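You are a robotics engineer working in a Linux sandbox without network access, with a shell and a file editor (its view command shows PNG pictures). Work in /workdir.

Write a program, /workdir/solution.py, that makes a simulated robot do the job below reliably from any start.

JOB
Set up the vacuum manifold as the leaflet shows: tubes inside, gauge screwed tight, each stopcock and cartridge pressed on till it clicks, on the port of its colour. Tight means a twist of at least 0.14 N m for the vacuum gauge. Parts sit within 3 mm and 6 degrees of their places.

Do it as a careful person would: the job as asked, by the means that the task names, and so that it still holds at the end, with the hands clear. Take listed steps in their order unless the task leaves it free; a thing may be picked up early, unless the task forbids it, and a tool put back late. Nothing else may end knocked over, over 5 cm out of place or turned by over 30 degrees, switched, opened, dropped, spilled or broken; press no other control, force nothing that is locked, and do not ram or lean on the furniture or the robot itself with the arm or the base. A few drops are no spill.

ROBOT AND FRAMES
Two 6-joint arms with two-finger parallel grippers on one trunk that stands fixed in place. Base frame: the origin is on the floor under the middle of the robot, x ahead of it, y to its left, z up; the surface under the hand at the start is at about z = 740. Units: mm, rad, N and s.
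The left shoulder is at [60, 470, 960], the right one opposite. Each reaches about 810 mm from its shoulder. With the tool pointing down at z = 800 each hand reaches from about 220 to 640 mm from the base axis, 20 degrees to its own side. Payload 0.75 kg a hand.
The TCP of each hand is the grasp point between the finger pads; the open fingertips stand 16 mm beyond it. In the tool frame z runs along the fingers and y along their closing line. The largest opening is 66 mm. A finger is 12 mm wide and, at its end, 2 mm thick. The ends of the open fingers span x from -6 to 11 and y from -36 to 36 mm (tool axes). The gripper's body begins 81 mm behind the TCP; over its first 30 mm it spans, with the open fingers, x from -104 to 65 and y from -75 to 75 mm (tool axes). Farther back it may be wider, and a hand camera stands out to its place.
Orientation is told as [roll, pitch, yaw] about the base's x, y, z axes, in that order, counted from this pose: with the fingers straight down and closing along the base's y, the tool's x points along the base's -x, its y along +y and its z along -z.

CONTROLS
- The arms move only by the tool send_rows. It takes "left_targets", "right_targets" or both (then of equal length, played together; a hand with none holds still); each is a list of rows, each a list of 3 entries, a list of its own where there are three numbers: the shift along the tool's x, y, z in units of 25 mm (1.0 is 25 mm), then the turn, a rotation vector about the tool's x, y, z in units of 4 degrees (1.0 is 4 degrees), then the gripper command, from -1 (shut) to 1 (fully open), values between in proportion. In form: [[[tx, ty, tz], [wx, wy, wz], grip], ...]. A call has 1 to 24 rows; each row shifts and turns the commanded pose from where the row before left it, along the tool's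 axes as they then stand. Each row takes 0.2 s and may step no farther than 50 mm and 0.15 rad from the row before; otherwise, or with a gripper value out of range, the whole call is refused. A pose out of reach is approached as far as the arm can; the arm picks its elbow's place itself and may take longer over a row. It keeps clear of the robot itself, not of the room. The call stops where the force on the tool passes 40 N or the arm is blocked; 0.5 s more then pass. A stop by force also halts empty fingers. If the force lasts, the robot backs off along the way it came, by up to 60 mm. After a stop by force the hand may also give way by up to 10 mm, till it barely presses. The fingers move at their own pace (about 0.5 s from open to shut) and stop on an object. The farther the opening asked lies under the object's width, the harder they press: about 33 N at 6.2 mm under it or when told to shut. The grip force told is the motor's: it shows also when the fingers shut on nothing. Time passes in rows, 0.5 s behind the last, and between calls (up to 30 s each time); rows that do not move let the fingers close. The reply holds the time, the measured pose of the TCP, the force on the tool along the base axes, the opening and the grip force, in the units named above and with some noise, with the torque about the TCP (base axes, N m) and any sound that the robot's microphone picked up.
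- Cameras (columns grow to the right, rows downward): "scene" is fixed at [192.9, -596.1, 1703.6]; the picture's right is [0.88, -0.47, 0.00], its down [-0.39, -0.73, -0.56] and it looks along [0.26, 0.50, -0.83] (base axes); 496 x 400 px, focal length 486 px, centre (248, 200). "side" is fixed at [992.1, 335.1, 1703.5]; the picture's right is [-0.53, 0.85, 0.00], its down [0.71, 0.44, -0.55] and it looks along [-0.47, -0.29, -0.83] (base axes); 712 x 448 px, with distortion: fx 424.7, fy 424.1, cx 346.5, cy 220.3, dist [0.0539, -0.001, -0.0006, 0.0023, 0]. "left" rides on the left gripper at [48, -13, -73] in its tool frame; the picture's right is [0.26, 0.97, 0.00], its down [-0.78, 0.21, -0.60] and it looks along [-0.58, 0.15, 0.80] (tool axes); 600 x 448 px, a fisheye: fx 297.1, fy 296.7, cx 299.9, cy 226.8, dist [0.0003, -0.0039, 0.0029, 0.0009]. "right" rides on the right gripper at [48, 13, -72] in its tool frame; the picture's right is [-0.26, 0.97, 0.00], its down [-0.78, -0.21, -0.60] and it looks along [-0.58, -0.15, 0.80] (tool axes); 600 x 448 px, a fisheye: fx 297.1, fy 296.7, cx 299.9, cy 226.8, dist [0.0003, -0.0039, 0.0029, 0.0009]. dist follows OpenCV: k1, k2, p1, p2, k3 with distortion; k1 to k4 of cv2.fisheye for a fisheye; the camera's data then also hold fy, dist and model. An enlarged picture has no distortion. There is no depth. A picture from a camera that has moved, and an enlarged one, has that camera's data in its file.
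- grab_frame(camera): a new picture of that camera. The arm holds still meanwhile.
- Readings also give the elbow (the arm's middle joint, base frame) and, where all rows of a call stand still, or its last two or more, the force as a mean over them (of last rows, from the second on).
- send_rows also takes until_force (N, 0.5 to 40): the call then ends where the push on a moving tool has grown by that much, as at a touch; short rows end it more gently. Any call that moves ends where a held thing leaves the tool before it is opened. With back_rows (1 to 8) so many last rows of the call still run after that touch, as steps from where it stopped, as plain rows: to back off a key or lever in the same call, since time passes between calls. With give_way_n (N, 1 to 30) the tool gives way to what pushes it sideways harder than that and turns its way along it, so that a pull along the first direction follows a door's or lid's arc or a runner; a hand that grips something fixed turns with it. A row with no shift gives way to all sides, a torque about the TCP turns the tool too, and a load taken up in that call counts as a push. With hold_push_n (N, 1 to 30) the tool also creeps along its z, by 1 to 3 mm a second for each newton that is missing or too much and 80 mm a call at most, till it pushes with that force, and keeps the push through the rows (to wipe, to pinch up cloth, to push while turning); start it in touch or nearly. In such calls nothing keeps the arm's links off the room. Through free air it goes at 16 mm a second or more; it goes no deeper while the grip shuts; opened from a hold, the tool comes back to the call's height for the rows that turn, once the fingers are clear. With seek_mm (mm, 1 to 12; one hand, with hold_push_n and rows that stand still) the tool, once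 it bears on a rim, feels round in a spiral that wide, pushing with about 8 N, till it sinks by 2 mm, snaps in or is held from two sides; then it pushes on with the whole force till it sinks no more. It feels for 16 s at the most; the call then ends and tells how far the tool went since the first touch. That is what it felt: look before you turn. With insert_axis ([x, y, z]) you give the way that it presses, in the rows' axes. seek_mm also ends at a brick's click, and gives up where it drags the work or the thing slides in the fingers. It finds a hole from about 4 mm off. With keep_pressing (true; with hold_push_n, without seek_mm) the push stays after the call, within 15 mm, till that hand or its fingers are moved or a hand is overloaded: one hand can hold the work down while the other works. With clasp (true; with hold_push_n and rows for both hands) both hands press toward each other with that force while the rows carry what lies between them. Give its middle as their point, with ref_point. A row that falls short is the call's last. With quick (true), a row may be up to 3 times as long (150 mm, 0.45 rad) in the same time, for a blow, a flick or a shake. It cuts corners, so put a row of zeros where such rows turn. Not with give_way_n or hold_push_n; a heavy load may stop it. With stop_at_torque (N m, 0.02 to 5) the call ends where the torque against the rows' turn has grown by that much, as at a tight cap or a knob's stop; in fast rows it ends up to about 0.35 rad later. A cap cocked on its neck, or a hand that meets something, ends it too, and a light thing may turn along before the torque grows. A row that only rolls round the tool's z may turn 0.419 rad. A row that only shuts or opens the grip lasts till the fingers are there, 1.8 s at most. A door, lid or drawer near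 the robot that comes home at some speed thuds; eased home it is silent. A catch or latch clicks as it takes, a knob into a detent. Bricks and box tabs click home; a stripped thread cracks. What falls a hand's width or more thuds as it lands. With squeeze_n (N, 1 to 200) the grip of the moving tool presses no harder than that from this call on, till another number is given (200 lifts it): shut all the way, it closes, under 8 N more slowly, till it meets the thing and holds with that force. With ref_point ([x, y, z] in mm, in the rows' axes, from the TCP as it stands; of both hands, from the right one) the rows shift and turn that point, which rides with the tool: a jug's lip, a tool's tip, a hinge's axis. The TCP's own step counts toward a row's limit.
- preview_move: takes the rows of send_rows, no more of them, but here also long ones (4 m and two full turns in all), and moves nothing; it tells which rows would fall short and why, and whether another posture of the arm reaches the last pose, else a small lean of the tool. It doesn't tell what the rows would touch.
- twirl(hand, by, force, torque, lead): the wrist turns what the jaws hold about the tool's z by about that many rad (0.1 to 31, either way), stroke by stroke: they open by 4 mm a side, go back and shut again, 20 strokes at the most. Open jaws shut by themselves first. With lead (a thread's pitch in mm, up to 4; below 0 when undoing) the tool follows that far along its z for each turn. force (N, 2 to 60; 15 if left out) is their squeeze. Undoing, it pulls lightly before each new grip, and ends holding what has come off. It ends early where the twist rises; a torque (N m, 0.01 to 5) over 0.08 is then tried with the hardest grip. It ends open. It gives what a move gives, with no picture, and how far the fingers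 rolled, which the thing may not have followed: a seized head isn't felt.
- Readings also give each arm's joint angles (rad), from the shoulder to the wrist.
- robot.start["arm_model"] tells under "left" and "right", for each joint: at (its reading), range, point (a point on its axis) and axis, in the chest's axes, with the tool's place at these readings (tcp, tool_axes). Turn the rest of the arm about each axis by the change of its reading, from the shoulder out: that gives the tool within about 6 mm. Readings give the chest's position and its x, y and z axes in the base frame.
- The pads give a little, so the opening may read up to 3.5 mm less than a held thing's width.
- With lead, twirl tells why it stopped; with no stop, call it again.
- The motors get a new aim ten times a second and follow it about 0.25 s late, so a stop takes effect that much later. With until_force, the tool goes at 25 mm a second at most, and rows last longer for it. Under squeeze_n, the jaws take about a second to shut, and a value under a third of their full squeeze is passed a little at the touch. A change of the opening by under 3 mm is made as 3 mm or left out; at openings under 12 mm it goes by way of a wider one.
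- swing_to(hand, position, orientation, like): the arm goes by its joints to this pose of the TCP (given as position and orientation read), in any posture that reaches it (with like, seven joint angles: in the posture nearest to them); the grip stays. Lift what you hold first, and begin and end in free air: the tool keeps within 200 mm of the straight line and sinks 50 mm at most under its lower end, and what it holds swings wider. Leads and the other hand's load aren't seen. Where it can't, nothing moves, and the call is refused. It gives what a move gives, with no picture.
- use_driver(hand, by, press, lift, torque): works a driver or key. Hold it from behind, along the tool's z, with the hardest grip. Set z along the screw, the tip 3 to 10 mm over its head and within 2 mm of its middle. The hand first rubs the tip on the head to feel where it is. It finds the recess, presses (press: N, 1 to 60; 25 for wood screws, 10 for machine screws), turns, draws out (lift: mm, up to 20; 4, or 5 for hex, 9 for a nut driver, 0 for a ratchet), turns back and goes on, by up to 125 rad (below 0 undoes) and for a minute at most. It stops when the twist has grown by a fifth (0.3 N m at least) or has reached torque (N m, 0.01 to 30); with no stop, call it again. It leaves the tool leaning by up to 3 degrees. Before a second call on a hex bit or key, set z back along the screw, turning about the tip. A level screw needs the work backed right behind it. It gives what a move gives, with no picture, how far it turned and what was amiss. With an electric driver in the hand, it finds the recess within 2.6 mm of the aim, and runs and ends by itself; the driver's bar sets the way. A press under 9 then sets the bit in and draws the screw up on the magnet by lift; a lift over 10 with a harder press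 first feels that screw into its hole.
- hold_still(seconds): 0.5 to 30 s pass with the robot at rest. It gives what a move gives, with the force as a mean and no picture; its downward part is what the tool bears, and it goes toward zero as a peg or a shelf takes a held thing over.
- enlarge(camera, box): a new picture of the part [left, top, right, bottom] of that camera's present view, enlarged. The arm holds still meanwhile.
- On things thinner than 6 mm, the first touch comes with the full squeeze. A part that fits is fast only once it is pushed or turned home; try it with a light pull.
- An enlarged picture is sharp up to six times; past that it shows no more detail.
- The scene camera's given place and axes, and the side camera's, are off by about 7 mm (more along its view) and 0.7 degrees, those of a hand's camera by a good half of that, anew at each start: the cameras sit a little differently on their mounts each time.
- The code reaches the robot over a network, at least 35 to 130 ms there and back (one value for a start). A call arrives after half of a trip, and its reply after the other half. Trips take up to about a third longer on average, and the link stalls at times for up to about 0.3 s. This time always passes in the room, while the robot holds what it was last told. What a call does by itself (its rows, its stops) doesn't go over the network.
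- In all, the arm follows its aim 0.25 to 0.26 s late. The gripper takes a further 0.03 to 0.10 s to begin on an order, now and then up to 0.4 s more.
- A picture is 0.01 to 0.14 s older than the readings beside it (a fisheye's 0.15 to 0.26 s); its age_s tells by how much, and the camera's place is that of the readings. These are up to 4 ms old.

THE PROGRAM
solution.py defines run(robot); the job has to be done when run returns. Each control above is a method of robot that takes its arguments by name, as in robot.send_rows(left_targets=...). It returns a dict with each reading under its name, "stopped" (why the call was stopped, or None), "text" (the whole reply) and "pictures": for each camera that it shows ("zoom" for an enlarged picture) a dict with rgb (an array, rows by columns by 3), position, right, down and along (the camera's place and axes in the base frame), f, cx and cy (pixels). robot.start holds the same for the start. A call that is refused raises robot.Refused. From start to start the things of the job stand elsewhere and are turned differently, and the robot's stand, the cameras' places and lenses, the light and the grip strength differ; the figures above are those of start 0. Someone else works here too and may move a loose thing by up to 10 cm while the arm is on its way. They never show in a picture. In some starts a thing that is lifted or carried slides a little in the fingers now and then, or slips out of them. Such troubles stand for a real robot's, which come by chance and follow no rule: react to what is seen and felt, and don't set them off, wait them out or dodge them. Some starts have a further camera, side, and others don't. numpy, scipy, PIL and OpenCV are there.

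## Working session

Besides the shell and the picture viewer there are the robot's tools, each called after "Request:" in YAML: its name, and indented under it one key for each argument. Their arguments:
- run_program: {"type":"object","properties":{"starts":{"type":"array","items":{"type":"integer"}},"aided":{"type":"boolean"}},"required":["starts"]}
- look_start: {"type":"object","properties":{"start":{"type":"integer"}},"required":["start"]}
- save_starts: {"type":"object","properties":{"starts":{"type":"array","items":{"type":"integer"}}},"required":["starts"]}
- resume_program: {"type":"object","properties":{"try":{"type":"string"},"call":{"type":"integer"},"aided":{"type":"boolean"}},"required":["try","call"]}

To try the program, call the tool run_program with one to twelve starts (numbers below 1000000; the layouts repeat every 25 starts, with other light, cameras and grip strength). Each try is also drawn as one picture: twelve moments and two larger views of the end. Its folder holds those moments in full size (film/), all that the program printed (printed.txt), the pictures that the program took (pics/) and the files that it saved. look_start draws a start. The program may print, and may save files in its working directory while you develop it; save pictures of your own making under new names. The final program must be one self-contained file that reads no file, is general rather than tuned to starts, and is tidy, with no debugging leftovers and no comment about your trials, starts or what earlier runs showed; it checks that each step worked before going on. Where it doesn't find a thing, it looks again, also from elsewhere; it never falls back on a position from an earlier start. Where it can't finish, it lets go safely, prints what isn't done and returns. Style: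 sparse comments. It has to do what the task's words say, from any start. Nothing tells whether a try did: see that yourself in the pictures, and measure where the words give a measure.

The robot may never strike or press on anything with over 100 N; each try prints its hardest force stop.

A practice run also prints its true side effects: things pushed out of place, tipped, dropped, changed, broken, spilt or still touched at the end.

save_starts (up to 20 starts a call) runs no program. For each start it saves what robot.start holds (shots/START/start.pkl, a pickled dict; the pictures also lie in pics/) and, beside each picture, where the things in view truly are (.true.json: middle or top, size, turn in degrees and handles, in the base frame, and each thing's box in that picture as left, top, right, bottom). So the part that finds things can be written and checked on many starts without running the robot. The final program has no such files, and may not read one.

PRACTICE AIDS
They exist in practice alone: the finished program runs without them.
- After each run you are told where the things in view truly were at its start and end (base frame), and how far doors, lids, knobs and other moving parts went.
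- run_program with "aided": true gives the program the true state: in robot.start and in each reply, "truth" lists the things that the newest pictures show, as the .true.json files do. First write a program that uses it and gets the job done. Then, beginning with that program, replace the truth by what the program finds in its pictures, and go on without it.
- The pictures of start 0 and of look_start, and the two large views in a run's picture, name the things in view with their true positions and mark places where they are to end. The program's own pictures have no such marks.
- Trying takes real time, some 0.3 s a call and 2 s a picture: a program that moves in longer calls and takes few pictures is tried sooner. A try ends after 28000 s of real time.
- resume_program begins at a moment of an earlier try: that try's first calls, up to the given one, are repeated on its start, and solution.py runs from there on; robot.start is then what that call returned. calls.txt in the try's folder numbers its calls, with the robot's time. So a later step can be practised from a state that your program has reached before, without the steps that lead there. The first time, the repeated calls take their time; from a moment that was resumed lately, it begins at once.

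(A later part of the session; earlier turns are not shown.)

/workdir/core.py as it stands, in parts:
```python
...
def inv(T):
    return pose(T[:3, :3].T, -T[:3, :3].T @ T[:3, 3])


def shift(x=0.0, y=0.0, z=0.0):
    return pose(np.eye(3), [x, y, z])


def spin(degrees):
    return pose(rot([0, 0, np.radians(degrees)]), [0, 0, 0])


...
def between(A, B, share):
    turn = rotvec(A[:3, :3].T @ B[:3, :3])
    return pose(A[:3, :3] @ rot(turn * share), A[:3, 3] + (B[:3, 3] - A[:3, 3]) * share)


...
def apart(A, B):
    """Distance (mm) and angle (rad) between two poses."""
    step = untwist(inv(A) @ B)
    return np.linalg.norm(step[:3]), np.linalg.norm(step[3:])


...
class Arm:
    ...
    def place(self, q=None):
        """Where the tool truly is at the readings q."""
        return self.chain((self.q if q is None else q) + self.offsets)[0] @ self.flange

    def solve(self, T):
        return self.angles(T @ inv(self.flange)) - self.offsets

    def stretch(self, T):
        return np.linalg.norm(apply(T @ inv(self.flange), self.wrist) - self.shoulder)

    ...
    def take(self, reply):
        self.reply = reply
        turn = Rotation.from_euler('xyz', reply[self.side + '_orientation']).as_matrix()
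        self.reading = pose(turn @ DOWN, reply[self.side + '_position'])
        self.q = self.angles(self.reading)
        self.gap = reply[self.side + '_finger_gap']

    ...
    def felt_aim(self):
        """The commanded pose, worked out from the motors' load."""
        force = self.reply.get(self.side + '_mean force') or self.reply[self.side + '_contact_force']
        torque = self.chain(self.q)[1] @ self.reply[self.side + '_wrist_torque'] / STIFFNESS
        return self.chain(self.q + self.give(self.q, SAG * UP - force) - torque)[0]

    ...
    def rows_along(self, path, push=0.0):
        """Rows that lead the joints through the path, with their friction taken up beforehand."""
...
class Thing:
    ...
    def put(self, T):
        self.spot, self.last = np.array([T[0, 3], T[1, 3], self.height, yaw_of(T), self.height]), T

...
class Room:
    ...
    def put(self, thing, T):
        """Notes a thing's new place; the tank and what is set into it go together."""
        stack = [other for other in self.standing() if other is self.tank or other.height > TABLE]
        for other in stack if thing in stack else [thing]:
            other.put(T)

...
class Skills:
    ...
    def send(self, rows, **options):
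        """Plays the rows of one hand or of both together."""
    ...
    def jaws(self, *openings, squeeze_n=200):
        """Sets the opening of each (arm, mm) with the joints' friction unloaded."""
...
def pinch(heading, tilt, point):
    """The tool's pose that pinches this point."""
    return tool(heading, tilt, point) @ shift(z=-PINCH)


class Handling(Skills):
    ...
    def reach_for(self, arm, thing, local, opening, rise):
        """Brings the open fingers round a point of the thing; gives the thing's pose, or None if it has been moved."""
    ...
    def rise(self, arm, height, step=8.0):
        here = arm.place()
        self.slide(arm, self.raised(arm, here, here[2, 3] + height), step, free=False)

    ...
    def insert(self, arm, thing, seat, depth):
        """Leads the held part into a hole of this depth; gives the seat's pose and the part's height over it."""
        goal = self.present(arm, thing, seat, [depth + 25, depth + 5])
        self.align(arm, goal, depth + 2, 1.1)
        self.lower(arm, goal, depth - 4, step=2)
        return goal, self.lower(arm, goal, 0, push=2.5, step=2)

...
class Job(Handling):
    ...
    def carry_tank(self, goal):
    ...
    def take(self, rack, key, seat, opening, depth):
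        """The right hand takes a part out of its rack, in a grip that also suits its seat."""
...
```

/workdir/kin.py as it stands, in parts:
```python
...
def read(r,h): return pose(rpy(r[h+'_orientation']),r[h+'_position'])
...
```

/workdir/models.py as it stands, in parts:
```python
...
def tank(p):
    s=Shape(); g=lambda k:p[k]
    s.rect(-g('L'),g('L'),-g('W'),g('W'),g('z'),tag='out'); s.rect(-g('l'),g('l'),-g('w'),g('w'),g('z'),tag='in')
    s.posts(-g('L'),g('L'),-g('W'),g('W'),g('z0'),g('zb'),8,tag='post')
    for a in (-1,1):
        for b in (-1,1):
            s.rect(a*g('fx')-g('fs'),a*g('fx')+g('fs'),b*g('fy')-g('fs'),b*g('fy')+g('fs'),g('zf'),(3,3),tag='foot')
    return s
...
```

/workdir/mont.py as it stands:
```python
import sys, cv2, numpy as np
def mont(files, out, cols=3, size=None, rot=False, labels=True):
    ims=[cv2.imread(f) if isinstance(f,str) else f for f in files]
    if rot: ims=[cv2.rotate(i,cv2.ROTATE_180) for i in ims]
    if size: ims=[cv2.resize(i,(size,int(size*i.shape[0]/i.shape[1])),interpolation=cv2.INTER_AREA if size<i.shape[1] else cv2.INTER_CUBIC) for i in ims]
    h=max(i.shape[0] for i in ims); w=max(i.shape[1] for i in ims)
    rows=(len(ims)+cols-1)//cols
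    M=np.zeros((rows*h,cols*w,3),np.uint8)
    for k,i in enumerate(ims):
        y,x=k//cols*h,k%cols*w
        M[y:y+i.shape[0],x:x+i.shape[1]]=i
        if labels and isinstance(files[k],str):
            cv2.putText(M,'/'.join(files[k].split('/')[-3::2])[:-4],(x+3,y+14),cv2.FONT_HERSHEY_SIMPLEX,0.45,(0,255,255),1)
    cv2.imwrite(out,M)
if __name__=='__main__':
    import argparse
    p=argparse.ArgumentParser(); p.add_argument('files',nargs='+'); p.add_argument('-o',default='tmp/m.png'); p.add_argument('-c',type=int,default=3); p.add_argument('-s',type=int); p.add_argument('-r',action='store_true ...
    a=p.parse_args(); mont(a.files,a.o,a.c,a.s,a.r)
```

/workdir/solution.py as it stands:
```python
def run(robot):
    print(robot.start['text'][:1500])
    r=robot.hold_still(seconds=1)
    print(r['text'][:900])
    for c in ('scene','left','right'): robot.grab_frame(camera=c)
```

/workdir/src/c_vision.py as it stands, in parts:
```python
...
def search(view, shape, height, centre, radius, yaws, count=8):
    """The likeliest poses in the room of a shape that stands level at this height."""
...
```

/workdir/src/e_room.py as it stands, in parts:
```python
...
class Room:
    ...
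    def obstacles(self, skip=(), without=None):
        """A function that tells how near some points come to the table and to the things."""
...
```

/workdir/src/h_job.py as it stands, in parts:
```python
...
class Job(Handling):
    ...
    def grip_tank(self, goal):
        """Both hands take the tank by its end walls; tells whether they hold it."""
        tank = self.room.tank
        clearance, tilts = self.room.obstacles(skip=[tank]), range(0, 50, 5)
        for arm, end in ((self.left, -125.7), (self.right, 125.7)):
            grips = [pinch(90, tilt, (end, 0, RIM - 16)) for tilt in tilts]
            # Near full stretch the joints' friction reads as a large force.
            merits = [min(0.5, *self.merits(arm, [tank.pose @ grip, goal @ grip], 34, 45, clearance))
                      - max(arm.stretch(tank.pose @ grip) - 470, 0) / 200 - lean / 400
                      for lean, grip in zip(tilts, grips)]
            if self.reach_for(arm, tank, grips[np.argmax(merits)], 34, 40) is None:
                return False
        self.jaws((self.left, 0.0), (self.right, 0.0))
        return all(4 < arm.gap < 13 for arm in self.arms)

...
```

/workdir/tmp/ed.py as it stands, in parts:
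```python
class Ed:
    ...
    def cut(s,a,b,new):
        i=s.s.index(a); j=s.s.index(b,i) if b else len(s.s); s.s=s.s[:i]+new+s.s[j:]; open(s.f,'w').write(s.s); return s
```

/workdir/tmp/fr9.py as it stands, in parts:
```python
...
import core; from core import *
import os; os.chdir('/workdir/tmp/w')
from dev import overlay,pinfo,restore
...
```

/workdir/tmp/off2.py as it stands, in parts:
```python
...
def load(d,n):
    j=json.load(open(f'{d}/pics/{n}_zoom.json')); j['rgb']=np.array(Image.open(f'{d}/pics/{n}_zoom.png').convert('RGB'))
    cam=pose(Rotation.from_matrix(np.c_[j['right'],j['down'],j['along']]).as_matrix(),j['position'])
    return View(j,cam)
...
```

Request:
resume_program:
  try: "043_start17"
  call: 72
  aided: true

```text
start 17: the program ran to its end; ended at 160 s after 4 calls; force stops 2, the hardest at 40 N; side effects: sp tank is still touched; picture: runs/046_start17/film.png
truly, at the start (base frame, mm): manifold tank middle [464.0, 48.0, 793.0], turned -64.0 degrees; tube carrier middle [460.0, 379.0, 786.0], turned -74.0 degrees; manifold lid middle [626.0, 366.0, 763.0], turned -87.0 degrees; collection tube middle [656.0, -113.0, 787.0], turned -89.0 degrees; collection tube middle [657.0, -153.0, 787.0], turned -89.0 degrees; collection tube middle [658.0, -193.0, 787.0], turned -89.0 degrees; collection tube middle [658.0, -232.0, 787.0], turned -89.0 degrees; collection tube middle [659.0, -272.0, 787.0], turned -89.0 degrees; red stopcock middle [351.0, -227.0, 764.0], turned -67.0 degrees; red cartridge middle [579.0, -302.0, 782.0], turned -77.0 degrees; yellow stopcock middle [382.0, -301.0, 764.0], turned -67.0 degrees; yellow cartridge middle [551.0, -185.0, 782.0], turned -77.0 degrees; green stopcock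 middle [320.0, -153.0, 764.0], turned -67.0 degrees; green cartridge middle [588.0, -341.0, 782.0], turned -77.0 degrees; blue stopcock middle [336.0, -190.0, 764.0], turned -67.0 degrees; blue cartridge middle [570.0, -263.0, 782.0], turned -77.0 degrees
truly, at the end (base frame, mm): manifold tank middle [525.0, 57.0, 793.0], turned -61.0 degrees; tube carrier middle [460.0, 379.0, 786.0], turned -74.0 degrees; manifold lid middle [626.0, 366.0, 763.0], turned -87.0 degrees; collection tube middle [656.0, -113.0, 787.0], turned -89.0 degrees; collection tube middle [657.0, -153.0, 787.0], turned -89.0 degrees; collection tube middle [658.0, -193.0, 787.0], turned -89.0 degrees; collection tube middle [658.0, -232.0, 787.0], turned -89.0 degrees; collection tube middle [659.0, -272.0, 787.0], turned -89.0 degrees; red stopcock middle [351.0, -227.0, 764.0], turned -67.0 degrees; red cartridge middle [579.0, -302.0, 782.0], turned -77.0 degrees; yellow stopcock middle [382.0, -301.0, 764.0], turned -67.0 degrees; yellow cartridge middle [551.0, -185.0, 782.0], turned -77.0 degrees; green stopcock middle [320.0, -153.0, 764.0], turned -67.0 degrees; green cartridge middle [588.0, -341.0, 782.0], turned -77.0 degrees; blue stopcock middle [336.0, -190.0, 764.0], turned -67.0 degrees; blue cartridge middle [570.0, -263.0, 782.0], turned -77.0 degrees
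time_s: 158.0
left_position: [460.6, 172.8, 833.3]
left_orientation: [0.017, -0.785, 0.515]
left_contact_force: [-9.4, 9.1, 0.7]
left_wrist_torque: [-0.06, -0.23, 0.11]
left_finger_gap: 7.7
left_grasp_force: 32.3
left_joint angles: [0.923, 0.653, 0.0, 1.593, -0.946, 1.045, 2.009]
left_elbow: [198.0, 287.0, 1162.0]
right_position: [582.9, -57.3, 835.5]
right_orientation: [-0.052, -0.588, 0.541]
right_contact_force: [-20.7, -17.3, 0.0]
right_wrist_torque: [0.29, -0.56, 0.15]
right_finger_gap: 7.9
right_grasp_force: 33.1
right_joint angles: [0.712, 0.913, 0.0, 0.979, -0.232, 0.689, 0.323]
right_elbow: [267.0, -290.9, 1096.0]
left joints allow a turn about the tool's z of: [5.061, -1.047]
right joints allow a turn about the tool's z of: [2.618, -3.316]
chest position: [0.1, 0.0, 959.9]
chest axes: [[1.0, 0.0, 0.0], [0.0, 1.0, 0.0], [0.0, 0.0, 1.0]]
stops so far: 2, the hardest at 40 N
stopped in row 7 (right hand): the force on the tool passed its limit at 40 N (the readings are from after the stop); the commanded pose is now the measured one
time_s: 159.6
left_position: [460.8, 172.8, 833.3]
left_orientation: [0.017, -0.784, 0.517]
left_contact_force: [-8.6, 7.9, 0.6]
left_mean force: [-9.15, 8.26, 0.01]
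left_wrist_torque: [-0.15, -0.37, -0.07]
left_finger_gap: 7.7
left_grasp_force: 32.7
left_joint angles: [0.923, 0.653, 0.0, 1.592, -0.944, 1.045, 2.007]
left_elbow: [199.0, 287.0, 1162.1]
right_position: [583.0, -57.3, 835.4]
right_orientation: [-0.052, -0.586, 0.541]
right_contact_force: [-15.9, -13.9, -0.6]
right_mean force: [-17.12, -14.21, 0.14]
right_wrist_torque: [0.15, -0.24, 0.14]
right_finger_gap: 7.7
right_grasp_force: 33.4
right_joint angles: [0.712, 0.915, 0.0, 0.977, -0.232, 0.691, 0.323]
right_elbow: [267.0, -290.9, 1096.0]
chest position: [-0.0, 0.0, 959.9]
chest axes: [[1.0, 0.0, 0.0001], [0.0, 1.0, 0.0], [-0.0001, 0.0, 1.0]]
stops so far: 2, the hardest at 40 N
```

```bash
cd /workdir && ls shots | head -30 | tr '\n' ' '; cat > tmp/drag.py <<'EOF'
import sys; sys.path.insert(0,'/workdir')
import pickle, numpy as np, core
from core import *
np.set_printoptions(precision=1,suppress=True,linewidth=200,legacy='1.25')
class R:
    def __init__(s,r): s.r=r; s.start=pickle.load(open('/workdir/shots/0/start.pkl','rb')); s.Refused=r.Refused
    def __getattr__(s,k): return getattr(s.r,k)
def show(job,tag):
    q=job.left.reply
    print(tag,(q['stopped'] or '')[:30],*[(np.array(q[x+'_position']),np.array(q[x+'_contact_force']),round(float(np.linalg.norm(q[x+'_contact_force'])))) for x in('left','right')],'str %.0f'%job.right.stretch(job.right.place()))
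def go(job,steps,push):
    P={a:a.place() for a in job.arms}
    try: job.send({a:a.rows_along([a.solve(shift(*s)@P[a]) for s in steps],push) for a in job.arms})
    except Stopped: pass
def run(robot):
    job=Job(R(robot))
    for a in job.arms: a.take(robot.start); a.aim=a.felt_aim(); a.grip=0.0
    show(job,'start')
    for name,step,n,push in (('slow slide',1.5,6,0),('back',-1.5,6,0),('fast slide',5,4,0),('back',-2,10,0),('slow -3',1.5,6,-3),('back',-1.5,6,0),('slow -6',1.5,6,-6),('back',-1.5,6,0)):
        go(job,[(-step*(i+1),0,0) for i in range(n)],push); show(job,name)
    job.jaws((job.left,34),(job.right,34))
    for name,step,n,push in (('free slow',1.5,4,0),('back',-1.5,4,0),('free fast',5,3,0),('back',-2,7,0)):
        go(job,[(-step*(i+1),0,0) for i in range(n)],push); show(job,name)
EOF
cp tmp/drag.py solution.py
```

```text
0 1 10 11 12 2 3 4 5 6 7 8 9 
```

Request:
resume_program:
  try: "043_start17"
  call: 70
  aided: true

```text
start 17: the program ran to its end; ended at 179 s after 13 calls; force stops 1, the hardest at 40 N; side effects: sp tank is still touched; picture: runs/047_start17/film.png
truly, at the start (base frame, mm): manifold tank middle [464.0, 48.0, 793.0], turned -64.0 degrees; tube carrier middle [460.0, 379.0, 786.0], turned -74.0 degrees; manifold lid middle [626.0, 366.0, 763.0], turned -87.0 degrees; collection tube middle [656.0, -113.0, 787.0], turned -89.0 degrees; collection tube middle [657.0, -153.0, 787.0], turned -89.0 degrees; collection tube middle [658.0, -193.0, 787.0], turned -89.0 degrees; collection tube middle [658.0, -232.0, 787.0], turned -89.0 degrees; collection tube middle [659.0, -272.0, 787.0], turned -89.0 degrees; red stopcock middle [351.0, -227.0, 764.0], turned -67.0 degrees; red cartridge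 middle [579.0, -302.0, 782.0], turned -77.0 degrees; yellow stopcock middle [382.0, -301.0, 764.0], turned -67.0 degrees; yellow cartridge middle [551.0, -185.0, 782.0], turned -77.0 degrees; green stopcock middle [320.0, -153.0, 764.0], turned -67.0 degrees; green cartridge middle [588.0, -341.0, 782.0], turned -77.0 degrees; blue stopcock middle [336.0, -190.0, 764.0], turned -67.0 degrees; blue cartridge middle [570.0, -263.0, 782.0], turned -77.0 degrees
truly, at the end (base frame, mm): manifold tank middle [528.0, 57.0, 793.0], turned -60.0 degrees; tube carrier middle [460.0, 379.0, 786.0], turned -74.0 degrees; manifold lid middle [626.0, 366.0, 763.0], turned -87.0 degrees; collection tube middle [656.0, -113.0, 787.0], turned -89.0 degrees; collection tube middle [657.0, -153.0, 787.0], turned -89.0 degrees; collection tube middle [658.0, -193.0, 787.0], turned -89.0 degrees; collection tube middle [658.0, -232.0, 787.0], turned -89.0 degrees; collection tube middle [659.0, -272.0, 787.0], turned -89.0 degrees; red stopcock middle [351.0, -227.0, 764.0], turned -67.0 degrees; red cartridge middle [579.0, -302.0, 782.0], turned -77.0 degrees; yellow stopcock middle [382.0, -301.0, 764.0], turned -67.0 degrees; yellow cartridge middle [551.0, -185.0, 782.0], turned -77.0 degrees; green stopcock middle [320.0, -153.0, 764.0], turned -67.0 degrees; green cartridge middle [588.0, -341.0, 782.0], turned -77.0 degrees; blue stopcock middle [336.0, -190.0, 764.0], turned -67.0 degrees; blue cartridge middle [570.0, -263.0, 782.0], turned -77.0 degrees
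start  (array([475. , 174.3, 833. ]), array([ 2.4, -2.5,  0.7]), 4) (array([592.3, -58.7, 834.9]), array([8.1, 6.8, 0.5]), 11) str 566
slow slide  (array([468.8, 173.5, 833.4]), array([ 16.1, -15.5,  -7.6]), 24) (array([585.6, -59.8, 835.5]), array([23.7, 18.4, -3.6]), 30) str 559
back  (array([472.1, 173.2, 833.1]), array([-21.5,  15.9,   8.1]), 28) (array([590.7, -58.8, 835.3]), array([-25.5, -18.6,   6.7]), 32) str 567
fast slide  (array([455.8, 172.7, 833.5]), array([ 16.9, -14.5,  -9. ]), 24) (array([573.7, -60. , 835.3]), array([21.8, 18.5, -4.9]), 29) str 554
back  (array([468.8, 173. , 832.7]), array([-22.3,  17.4,   8.7]), 30) (array([589.1, -58.1, 835.3]), array([-25.1, -19.5,   7.6]), 33) str 569
slow -3  (array([461.9, 173.3, 833. ]), array([ 14.8, -16.6, -13.8]), 26) (array([582. , -58.2, 835.3]), array([23.1, 19.6, -7.2]), 31) str 565
back  (array([464.4, 173.1, 833.1]), array([-20.7,  16.9,   7.5]), 28) (array([586.3, -57.5, 835.7]), array([-26.6, -19.7,   7.9]), 34) str 571
slow -6 stopped in row 5 (right hand): (array([460.9, 172.9, 833. ]), array([-1.4, -0.5, -0.7]), 2) (array([584. , -57. , 835.6]), array([-18.4, -16.7,   0.2]), 25) str 570
back  (array([463.8, 171.5, 832.8]), array([-21.4,  17. ,  11.7]), 30) (array([590.5, -55.9, 834.9]), array([-26.5, -22.1,   1.4]), 35) str 575
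free slow  (array([460.1, 169.6, 833.5]), array([ 16.1, -12.3,  -6.1]), 21) (array([588.2, -53.8, 840.5]), array([21.5, 18.1, -4.2]), 28) str 571
back  (array([464.8, 165.7, 833.9]), array([-10.4,  12.3,   8.6]), 18) (array([595. , -53.7, 844.9]), array([-18.8, -16.3,   1. ]), 25) str 574
free fast  (array([457.5, 170.7, 834.5]), array([ 19.8, -11.3,  -7.2]), 24) (array([581.7, -52.8, 850. ]), array([19.4, 15.4, -4.5]), 25) str 562
back  (array([467.8, 166.2, 834.4]), array([-11.7,  11.3,   7.6]), 18) (array([596.4, -52.5, 854.9]), array([-18.5, -15.4,   0.2]), 24) str 571
```

```bash
cd /workdir && for f in runs/04[01]_*/log.txt runs/03[5-9]_*/log.txt; do python3 - $f <<'EOF'
import sys,re
L=open(sys.argv[1]).read().split('===== ')
for s in L:
    if s.startswith('draw_tank'):
        last={};out=[]
        for l in s.split('\n'):
            m=re.search(r'slide (left|right).*str (\d+)',l)
            if m: last[m[1]]=m[2]
            if "jaws [('left', 0.0" in l: out.append((last.get('left'),last.get('right')))
        print(sys.argv[1][5:-8],out,s.count('passed its limit'),end=' | ')
EOF
done; echo; grep -n "def merits" -A22 src/g_handling.py; grep -n "def reach_for" -A32 src/g_handling.py
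```

```text
040_start100 [('465', '482')] 0 | 040_start101 [('464', '461')] 0 | 040_start102 [('468', '463')] 0 | 040_start84 [('467', '494')] 0 | 040_start86 [('469', '464')] 0 | 040_start87 [('468', '499')] 0 | 041_start103 [('468', '515')] 0 | 041_start104 [('467', '472'), ('401', '434')] 0 | 041_start105 [('468', '492')] 0 | 041_start106 [('471', '503')] 0 | 041_start107 [('457', '464')] 0 | 041_start108 [('467', '531'), ('406', '465')] 6 | 041_start109 [('466', '498')] 0 | 041_start110 [('514', '534')] 0 | 041_start111 [('467', '466')] 0 | 041_start112 [('472', '501')] 0 | 035_start59 [('466', '495')] 0 | 035_start76 [('463', '461')] 0 | 035_start77 [('460', '458')] 0 | 035_start78 [('470', '514')] 0 | 035_start79 [('464', '475')] 0 | 035_start80 [('468', '492')] 0 | 035_start81 [('471', '506'), ('463', '462')] 0 | 035_start82 [('457', '463')] 0 | 035_start83 [('463', '531'), ('404', '462')] 0 | 035_start85 [('478', '518')] 0 | 037_start100 [('460', '482')] 0 | 037_start101 [('460', '460')] 0 | 037_start102 [('468', '462')] 0 | 037_start84 [('467', '496')] 0 | 037_start86 [('469', '465')] 0 | 037_start87 [('470', '500')] 0 | 
16:    def merits(arm, poses, opening, rise, clearance):
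17-        """How well the hand gets to each pose of the tool and up from it."""
18-        points, merits = hand_points(opening, arm.lens[:3, 3]), []
19-        for T in poses:
20-            merit = min(arm.ease(T), arm.ease(shift(z=rise) @ T), 1.0)
21-            if merit > -0.3:
22-                merit = min(merit, (clearance(apply(T, points)) - 2) / 6)
23-            merits.append(merit - abs(wrap(yaw_of(T) + 180 - arm.bearing(T[:3, 3]))) / 600)
24-        return np.array(merits)
25-
26-    def reach_for(self, arm, thing, local, opening, rise):
27-        """Brings the open fingers round a point of the thing; gives the thing's pose, or None if it has been moved."""
28-        before = thing.pose
29-        self.travel(arm, shift(z=rise) @ before @ local, OPEN)
30-        seen = self.measure(arm, thing)
31-        if seen is None or apart(before, thing.pose)[0] > 7:
32-            self.locate(arm, thing)
33-            seen = None
34-        if apart(before, thing.pose)[0] > 10 or apart(before, thing.pose)[1] > 0.08:
35-            return None
36-        if seen is None:
37-            seen = thing.pose
38-            self.travel(arm, shift(z=rise) @ seen @ local, OPEN)
--
156:        def merits(poses):
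157-            return self.merits(arm, poses, opening, 45, clearance)
158-
159-        options = []
160-        for tilt in range(-175, 181, 5):
161-            grips = np.array([pinch(heading, tilt, kind.point) for heading in HEADINGS])
162-            slopes = (lying @ grips)[:, 2]
163-            usable = (slopes[:, 2] < -0.62) & (slopes[:, 0] < 0.72) & (np.abs(slopes[:, 1]) < 0.15)
164-            options += sorted(zip(merits(lying @ grips[usable]), HEADINGS[usable], itertools.repeat(tilt)))[-1:]
165-        for lean, (merit, heading, tilt) in itertools.product((0, 90, 180), sorted(options, reverse=True)):
166-            grip, rest = pinch(heading, tilt, kind.point), tilt - np.sign(tilt) * lean
167-            if merit < 0.1 or not -45 <= rest <= 50:
168-                continue
169-            if lean == 0:
170-                goals = slot @ np.array([spin(yaw) for yaw in ([0] if kind is STOPCOCK else HEADINGS)])
171-                there = merits(goals @ grip)
172-                if there.max() > 0.1:
173-                    return grip, goals[there.argmax()], True
174-                continue
175-            later = np.array([pinch(heading + yaw, way * (lean - 45), kind.point)
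176-                              for yaw in (0, 180) for way in (1, -1)])
177-            for goal in self.landings(part, grip, rest):
178-                if (merits([goal @ grip])[0] > 0.3 and clearance(apply(goal, kind.corners), table=False) > 30
26:    def reach_for(self, arm, thing, local, opening, rise):
27-        """Brings the open fingers round a point of the thing; gives the thing's pose, or None if it has been moved."""
28-        before = thing.pose
29-        self.travel(arm, shift(z=rise) @ before @ local, OPEN)
30-        seen = self.measure(arm, thing)
31-        if seen is None or apart(before, thing.pose)[0] > 7:
32-            self.locate(arm, thing)
33-            seen = None
34-        if apart(before, thing.pose)[0] > 10 or apart(before, thing.pose)[1] > 0.08:
35-            return None
36-        if seen is None:
37-            seen = thing.pose
38-            self.travel(arm, shift(z=rise) @ seen @ local, OPEN)
39-        arm.grip = opening
40-        self.slide(arm, shift(z=rise - 4) @ seen @ local, step=3)
41-        self.slide(arm, seen @ local, step=6)
42-        closer = self.measure(arm, thing)
43-        seen = seen if closer is None or apart(closer @ local, seen @ local)[0] > 5 else closer
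44-        self.settle(arm, seen @ local, tolerance=1.0, tries=4)
45-        return seen
46-
47-    def close_on(self, arm, thing, stand, point, width, corners):
48-        """Shuts the fingers on a thing at the pose stand, and tells whether they hold it."""
49-        self.jaws((arm, 0.0))
50-        if not width - 5 < arm.gap < width + 4:
51-            self.jaws((arm, width + 12))
52-            return False
53-        held = inv(arm.place()) @ stand
54-        arm.held = Held(thing, stand, shift(y=-apply(held, point)[1]) @ held, point, corners)
55-        return True
56-
57-    def rise(self, arm, height, step=8.0):
58-        here = arm.place()
```

```bash
cd /workdir && PYTHONPATH=tmp python3 - <<'EOF'
from ed import Ed
e=Ed('src/h_job.py')
e.cut("        clearance, tilts = self.room.obstacles(skip=[tank]), range(0, 50, 5)\n","            if self.reach_for(arm, tank, grips[np.argmax",
'''        clearance, options = self.room.obstacles(skip=[tank]), list(itertools.product(range(0, 50, 5), (0, 15)))
        for arm, end in ((self.left, -125.7), (self.right, 125.7)):
            grips = [pinch(90, tilt, (end, -nearer, RIM - 16)) for tilt, nearer in options]
            # Near full stretch the joints' friction reads as a large force.
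            merits = [min(0.5, *self.merits(arm, [tank.pose @ grip, goal @ grip], 34, 45, clearance))
                      - max(arm.stretch(tank.pose @ grip) - 470, 0) / 200 - (tilt + nearer) / 400
                      for (tilt, nearer), grip in zip(options, grips)]
''')
EOF
sed -n '/def grip_tank/,/def draw_tank/p' src/h_job.py; cat tmp/ed.py
```

```text
    def grip_tank(self, goal):
        """Both hands take the tank by its end walls; tells whether they hold it."""
        tank = self.room.tank
        clearance, options = self.room.obstacles(skip=[tank]), list(itertools.product(range(0, 50, 5), (0, 15)))
        for arm, end in ((self.left, -125.7), (self.right, 125.7)):
            grips = [pinch(90, tilt, (end, -nearer, RIM - 16)) for tilt, nearer in options]
            # Near full stretch the joints' friction reads as a large force.
            merits = [min(0.5, *self.merits(arm, [tank.pose @ grip, goal @ grip], 34, 45, clearance))
                      - max(arm.stretch(tank.pose @ grip) - 470, 0) / 200 - (tilt + nearer) / 400
                      for (tilt, nearer), grip in zip(options, grips)]
            if self.reach_for(arm, tank, grips[np.argmax(merits)], 34, 40) is None:
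                return False
        self.jaws((self.left, 0.0), (self.right, 0.0))
        return all(4 < arm.gap < 13 for arm in self.arms)

    def carry_tank(self, goal):
        tank = self.room.tank
        grips = {arm: inv(tank.pose) @ arm.place() for arm in self.arms}
        for _ in range(8):
            start = tank.pose
            count = int(max(apart(start, goal)[0], 130 * apart(start, goal)[1]) / 5) + 2
            poses = [shift(z=z) @ start for z in (2, 4, 6)]
            poses += [shift(z=6) @ between(start, goal, (i + 1) / count) for i in range(count)]
            poses += [shift(z=z) @ goal for z in (6, 4, 2, 0, 0)]
            push = [-2, -4, -5] + [-5] * count + [-5, -5, -4, -2, 0]
            with suppress(Stopped):
                self.send({arm: arm.rows_along([arm.solve(T @ grips[arm]) for T in poses], push) for arm in self.arms})
            tank.put(between(*(arm.place() @ inv(grips[arm]) for arm in self.arms), 0.5))
            if apart(tank.pose, goal)[0] < 12 or min(arm.gap for arm in self.arms) < 4:
                return

    def draw_tank(self):
class Ed:
    def __init__(s,f): s.f='/workdir/'+f; s.s=open(s.f).read()
    def sub(s,a,b):
        assert s.s.count(a)==1,(s.f,a,s.s.count(a)); s.s=s.s.replace(a,b); open(s.f,'w').write(s.s); return s
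    def cut(s,a,b,new):
        i=s.s.index(a); j=s.s.index(b,i) if b else len(s.s); s.s=s.s[:i]+new+s.s[j:]; open(s.f,'w').write(s.s); return s
```

```bash
cd /workdir && cp tmp/src_v8/h_job.py src/h_job.py && ./build.sh && cmp core.py tmp/final_043.py; PYTHONPATH=tmp python3 - <<'EOF'
from ed import Ed
e=Ed('src/h_job.py')
e.cut("    def carry_tank(self, goal):\n","            tank.put(between(",
'''    def carry_tank(self, goal):
        """Slides the tank as long as an arm is far stretched, and lifts it a little for the rest of the way."""
        tank = self.room.tank
        grips = {arm: inv(tank.pose) @ arm.place() for arm in self.arms}
        for _ in range(8):
            start = tank.pose
            count = int(max(apart(start, goal)[0], 130 * apart(start, goal)[1]) / 5) + 2
            poses = [start] * 3 + [between(start, goal, (i + 1) / count) for i in range(count)] + [goal] * 5
            stretch = np.max([[arm.stretch(T @ grips[arm]) for T in poses] for arm in self.arms], axis=0)
            lift = np.r_[0.35, 0.7, np.ones(count + 2), 0.7, 0.35, 0, 0] * np.clip((520 - stretch) / 40, 0, 1)
            poses = [shift(z=6 * share) @ T for share, T in zip(lift, poses)]
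            with suppress(Stopped):
                self.send({arm: arm.rows_along([arm.solve(T @ grips[arm]) for T in poses], -5 * lift)
                           for arm in self.arms})
''')
EOF
./build.sh; diff core.py tmp/final_043.py | head -40
cat > tmp/drag2.py <<'EOF'
import sys; sys.path.insert(0,'/workdir'); sys.path.insert(0,'/workdir/tmp')
from drag import *
def run(robot):
    job=Job(R(robot))
    for a in job.arms: a.take(robot.start); a.aim=a.felt_aim(); a.grip=0.0
    c=job.call
    def call(n,**k):
        r=c(n,**k); show(job,n); return r
    job.call=call
    job.room.tank.put(shift(535,57,740)@spin(-63))
    job.carry_tank(shift(360,30,740)@spin(-60))
    job.jaws((job.left,34),(job.right,34))
    for a in job.arms: job.rise(a,45)
EOF
cp tmp/drag2.py solution.py
```

```text
1518d1517
<         """Slides the tank as long as an arm is far stretched, and lifts it a little for the rest of the way."""
1524,1527c1523,1526
<             poses = [start] * 3 + [between(start, goal, (i + 1) / count) for i in range(count)] + [goal] * 5
<             stretch = np.max([[arm.stretch(T @ grips[arm]) for T in poses] for arm in self.arms], axis=0)
<             lift = np.r_[0.35, 0.7, np.ones(count + 2), 0.7, 0.35, 0, 0] * np.clip((520 - stretch) / 40, 0, 1)
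<             poses = [shift(z=6 * share) @ T for share, T in zip(lift, poses)]
---
>             poses = [shift(z=z) @ start for z in (2, 4, 6)]
>             poses += [shift(z=6) @ between(start, goal, (i + 1) / count) for i in range(count)]
>             poses += [shift(z=z) @ goal for z in (6, 4, 2, 0, 0)]
>             push = [-2, -4, -5] + [-5] * count + [-5, -5, -4, -2, 0]
1529,1530c1528
<                 self.send({arm: arm.rows_along([arm.solve(T @ grips[arm]) for T in poses], -5 * lift)
<                            for arm in self.arms})
---
>                 self.send({arm: arm.rows_along([arm.solve(T @ grips[arm]) for T in poses], push) for arm in self.arms})
```

Request:
resume_program:
  try: "043_start17"
  call: 70
  aided: true

```text
start 17: the program ran to its end; ended at 171 s after 5 calls; force stops 0; side effects: none; picture: runs/048_start17/film.png
truly, at the start (base frame, mm): manifold tank middle [464.0, 48.0, 793.0], turned -64.0 degrees; tube carrier middle [460.0, 379.0, 786.0], turned -74.0 degrees; manifold lid middle [626.0, 366.0, 763.0], turned -87.0 degrees; collection tube middle [656.0, -113.0, 787.0], turned -89.0 degrees; collection tube middle [657.0, -153.0, 787.0], turned -89.0 degrees; collection tube middle [658.0, -193.0, 787.0], turned -89.0 degrees; collection tube middle [658.0, -232.0, 787.0], turned -89.0 degrees; collection tube middle [659.0, -272.0, 787.0], turned -89.0 degrees; red stopcock middle [351.0, -227.0, 764.0], turned -67.0 degrees; red cartridge middle [579.0, -302.0, 782.0], turned -77.0 degrees; yellow stopcock middle [382.0, -301.0, 764.0], turned -67.0 degrees; yellow cartridge middle [551.0, -185.0, 782.0], turned -77.0 degrees; green stopcock middle [320.0, -153.0, 764.0], turned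 -67.0 degrees; green cartridge middle [588.0, -341.0, 782.0], turned -77.0 degrees; blue stopcock middle [336.0, -190.0, 764.0], turned -67.0 degrees; blue cartridge middle [570.0, -263.0, 782.0], turned -77.0 degrees
truly, at the end (base frame, mm): manifold tank middle [361.0, 33.0, 793.0], turned -60.0 degrees; tube carrier middle [460.0, 379.0, 786.0], turned -74.0 degrees; manifold lid middle [626.0, 366.0, 763.0], turned -87.0 degrees; collection tube middle [656.0, -113.0, 787.0], turned -89.0 degrees; collection tube middle [657.0, -153.0, 787.0], turned -89.0 degrees; collection tube middle [658.0, -193.0, 787.0], turned -89.0 degrees; collection tube middle [658.0, -232.0, 787.0], turned -89.0 degrees; collection tube middle [659.0, -272.0, 787.0], turned -89.0 degrees; red stopcock middle [351.0, -227.0, 764.0], turned -67.0 degrees; red cartridge middle [579.0, -302.0, 782.0], turned -77.0 degrees; yellow stopcock middle [382.0, -301.0, 764.0], turned -67.0 degrees; yellow cartridge middle [551.0, -185.0, 782.0], turned -77.0 degrees; green stopcock middle [320.0, -153.0, 764.0], turned -67.0 degrees; green cartridge middle [588.0, -341.0, 782.0], turned -77.0 degrees; blue stopcock middle [336.0, -190.0, 764.0], turned -67.0 degrees; blue cartridge middle [570.0, -263.0, 782.0], turned -77.0 degrees
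send_rows  (array([377.8, 158.2, 834.2]), array([  9.1, -15.8, -16.5]), 25) (array([501.6, -72.2, 835.7]), array([ 16.3,  14.9, -12.1]), 25) str 492
send_rows  (array([294.5, 146.2, 834. ]), array([-3.2,  6.6,  0.2]), 7) (array([425.5, -81.8, 836.5]), array([8.2, 9.6, 1.2]), 13) str 432
send_rows  (array([294.9, 146.5, 834.1]), array([ 0.5, -2.7, -1. ]), 3) (array([424.8, -83.3, 835.5]), array([-3.4, -5.3, -2. ]), 7) str 432
send_rows  (array([295.9, 147.7, 878.3]), array([ 0.4,  1.6, -8.4]), 9) (array([425. , -83. , 835.9]), array([-2. , -4.4, -2.3]), 5) str 432
send_rows  (array([295.9, 147.1, 879.3]), array([ 1.9, -2.3, -6.2]), 7) (array([423.5, -83.2, 878.2]), array([-0.7, -1. , -8.3]), 8) str 441
```

```bash
cd /workdir && cp core.py solution.py && cp -r src tmp/src_v9 && python3 mont.py $(for s in 13 14 15 16 17 18; do ls runs/043_start$s/pics/*zoom.png | tail -1; done) -o tmp/a.png -c 3 -s 520 && echo ok
```

```text
ok
```

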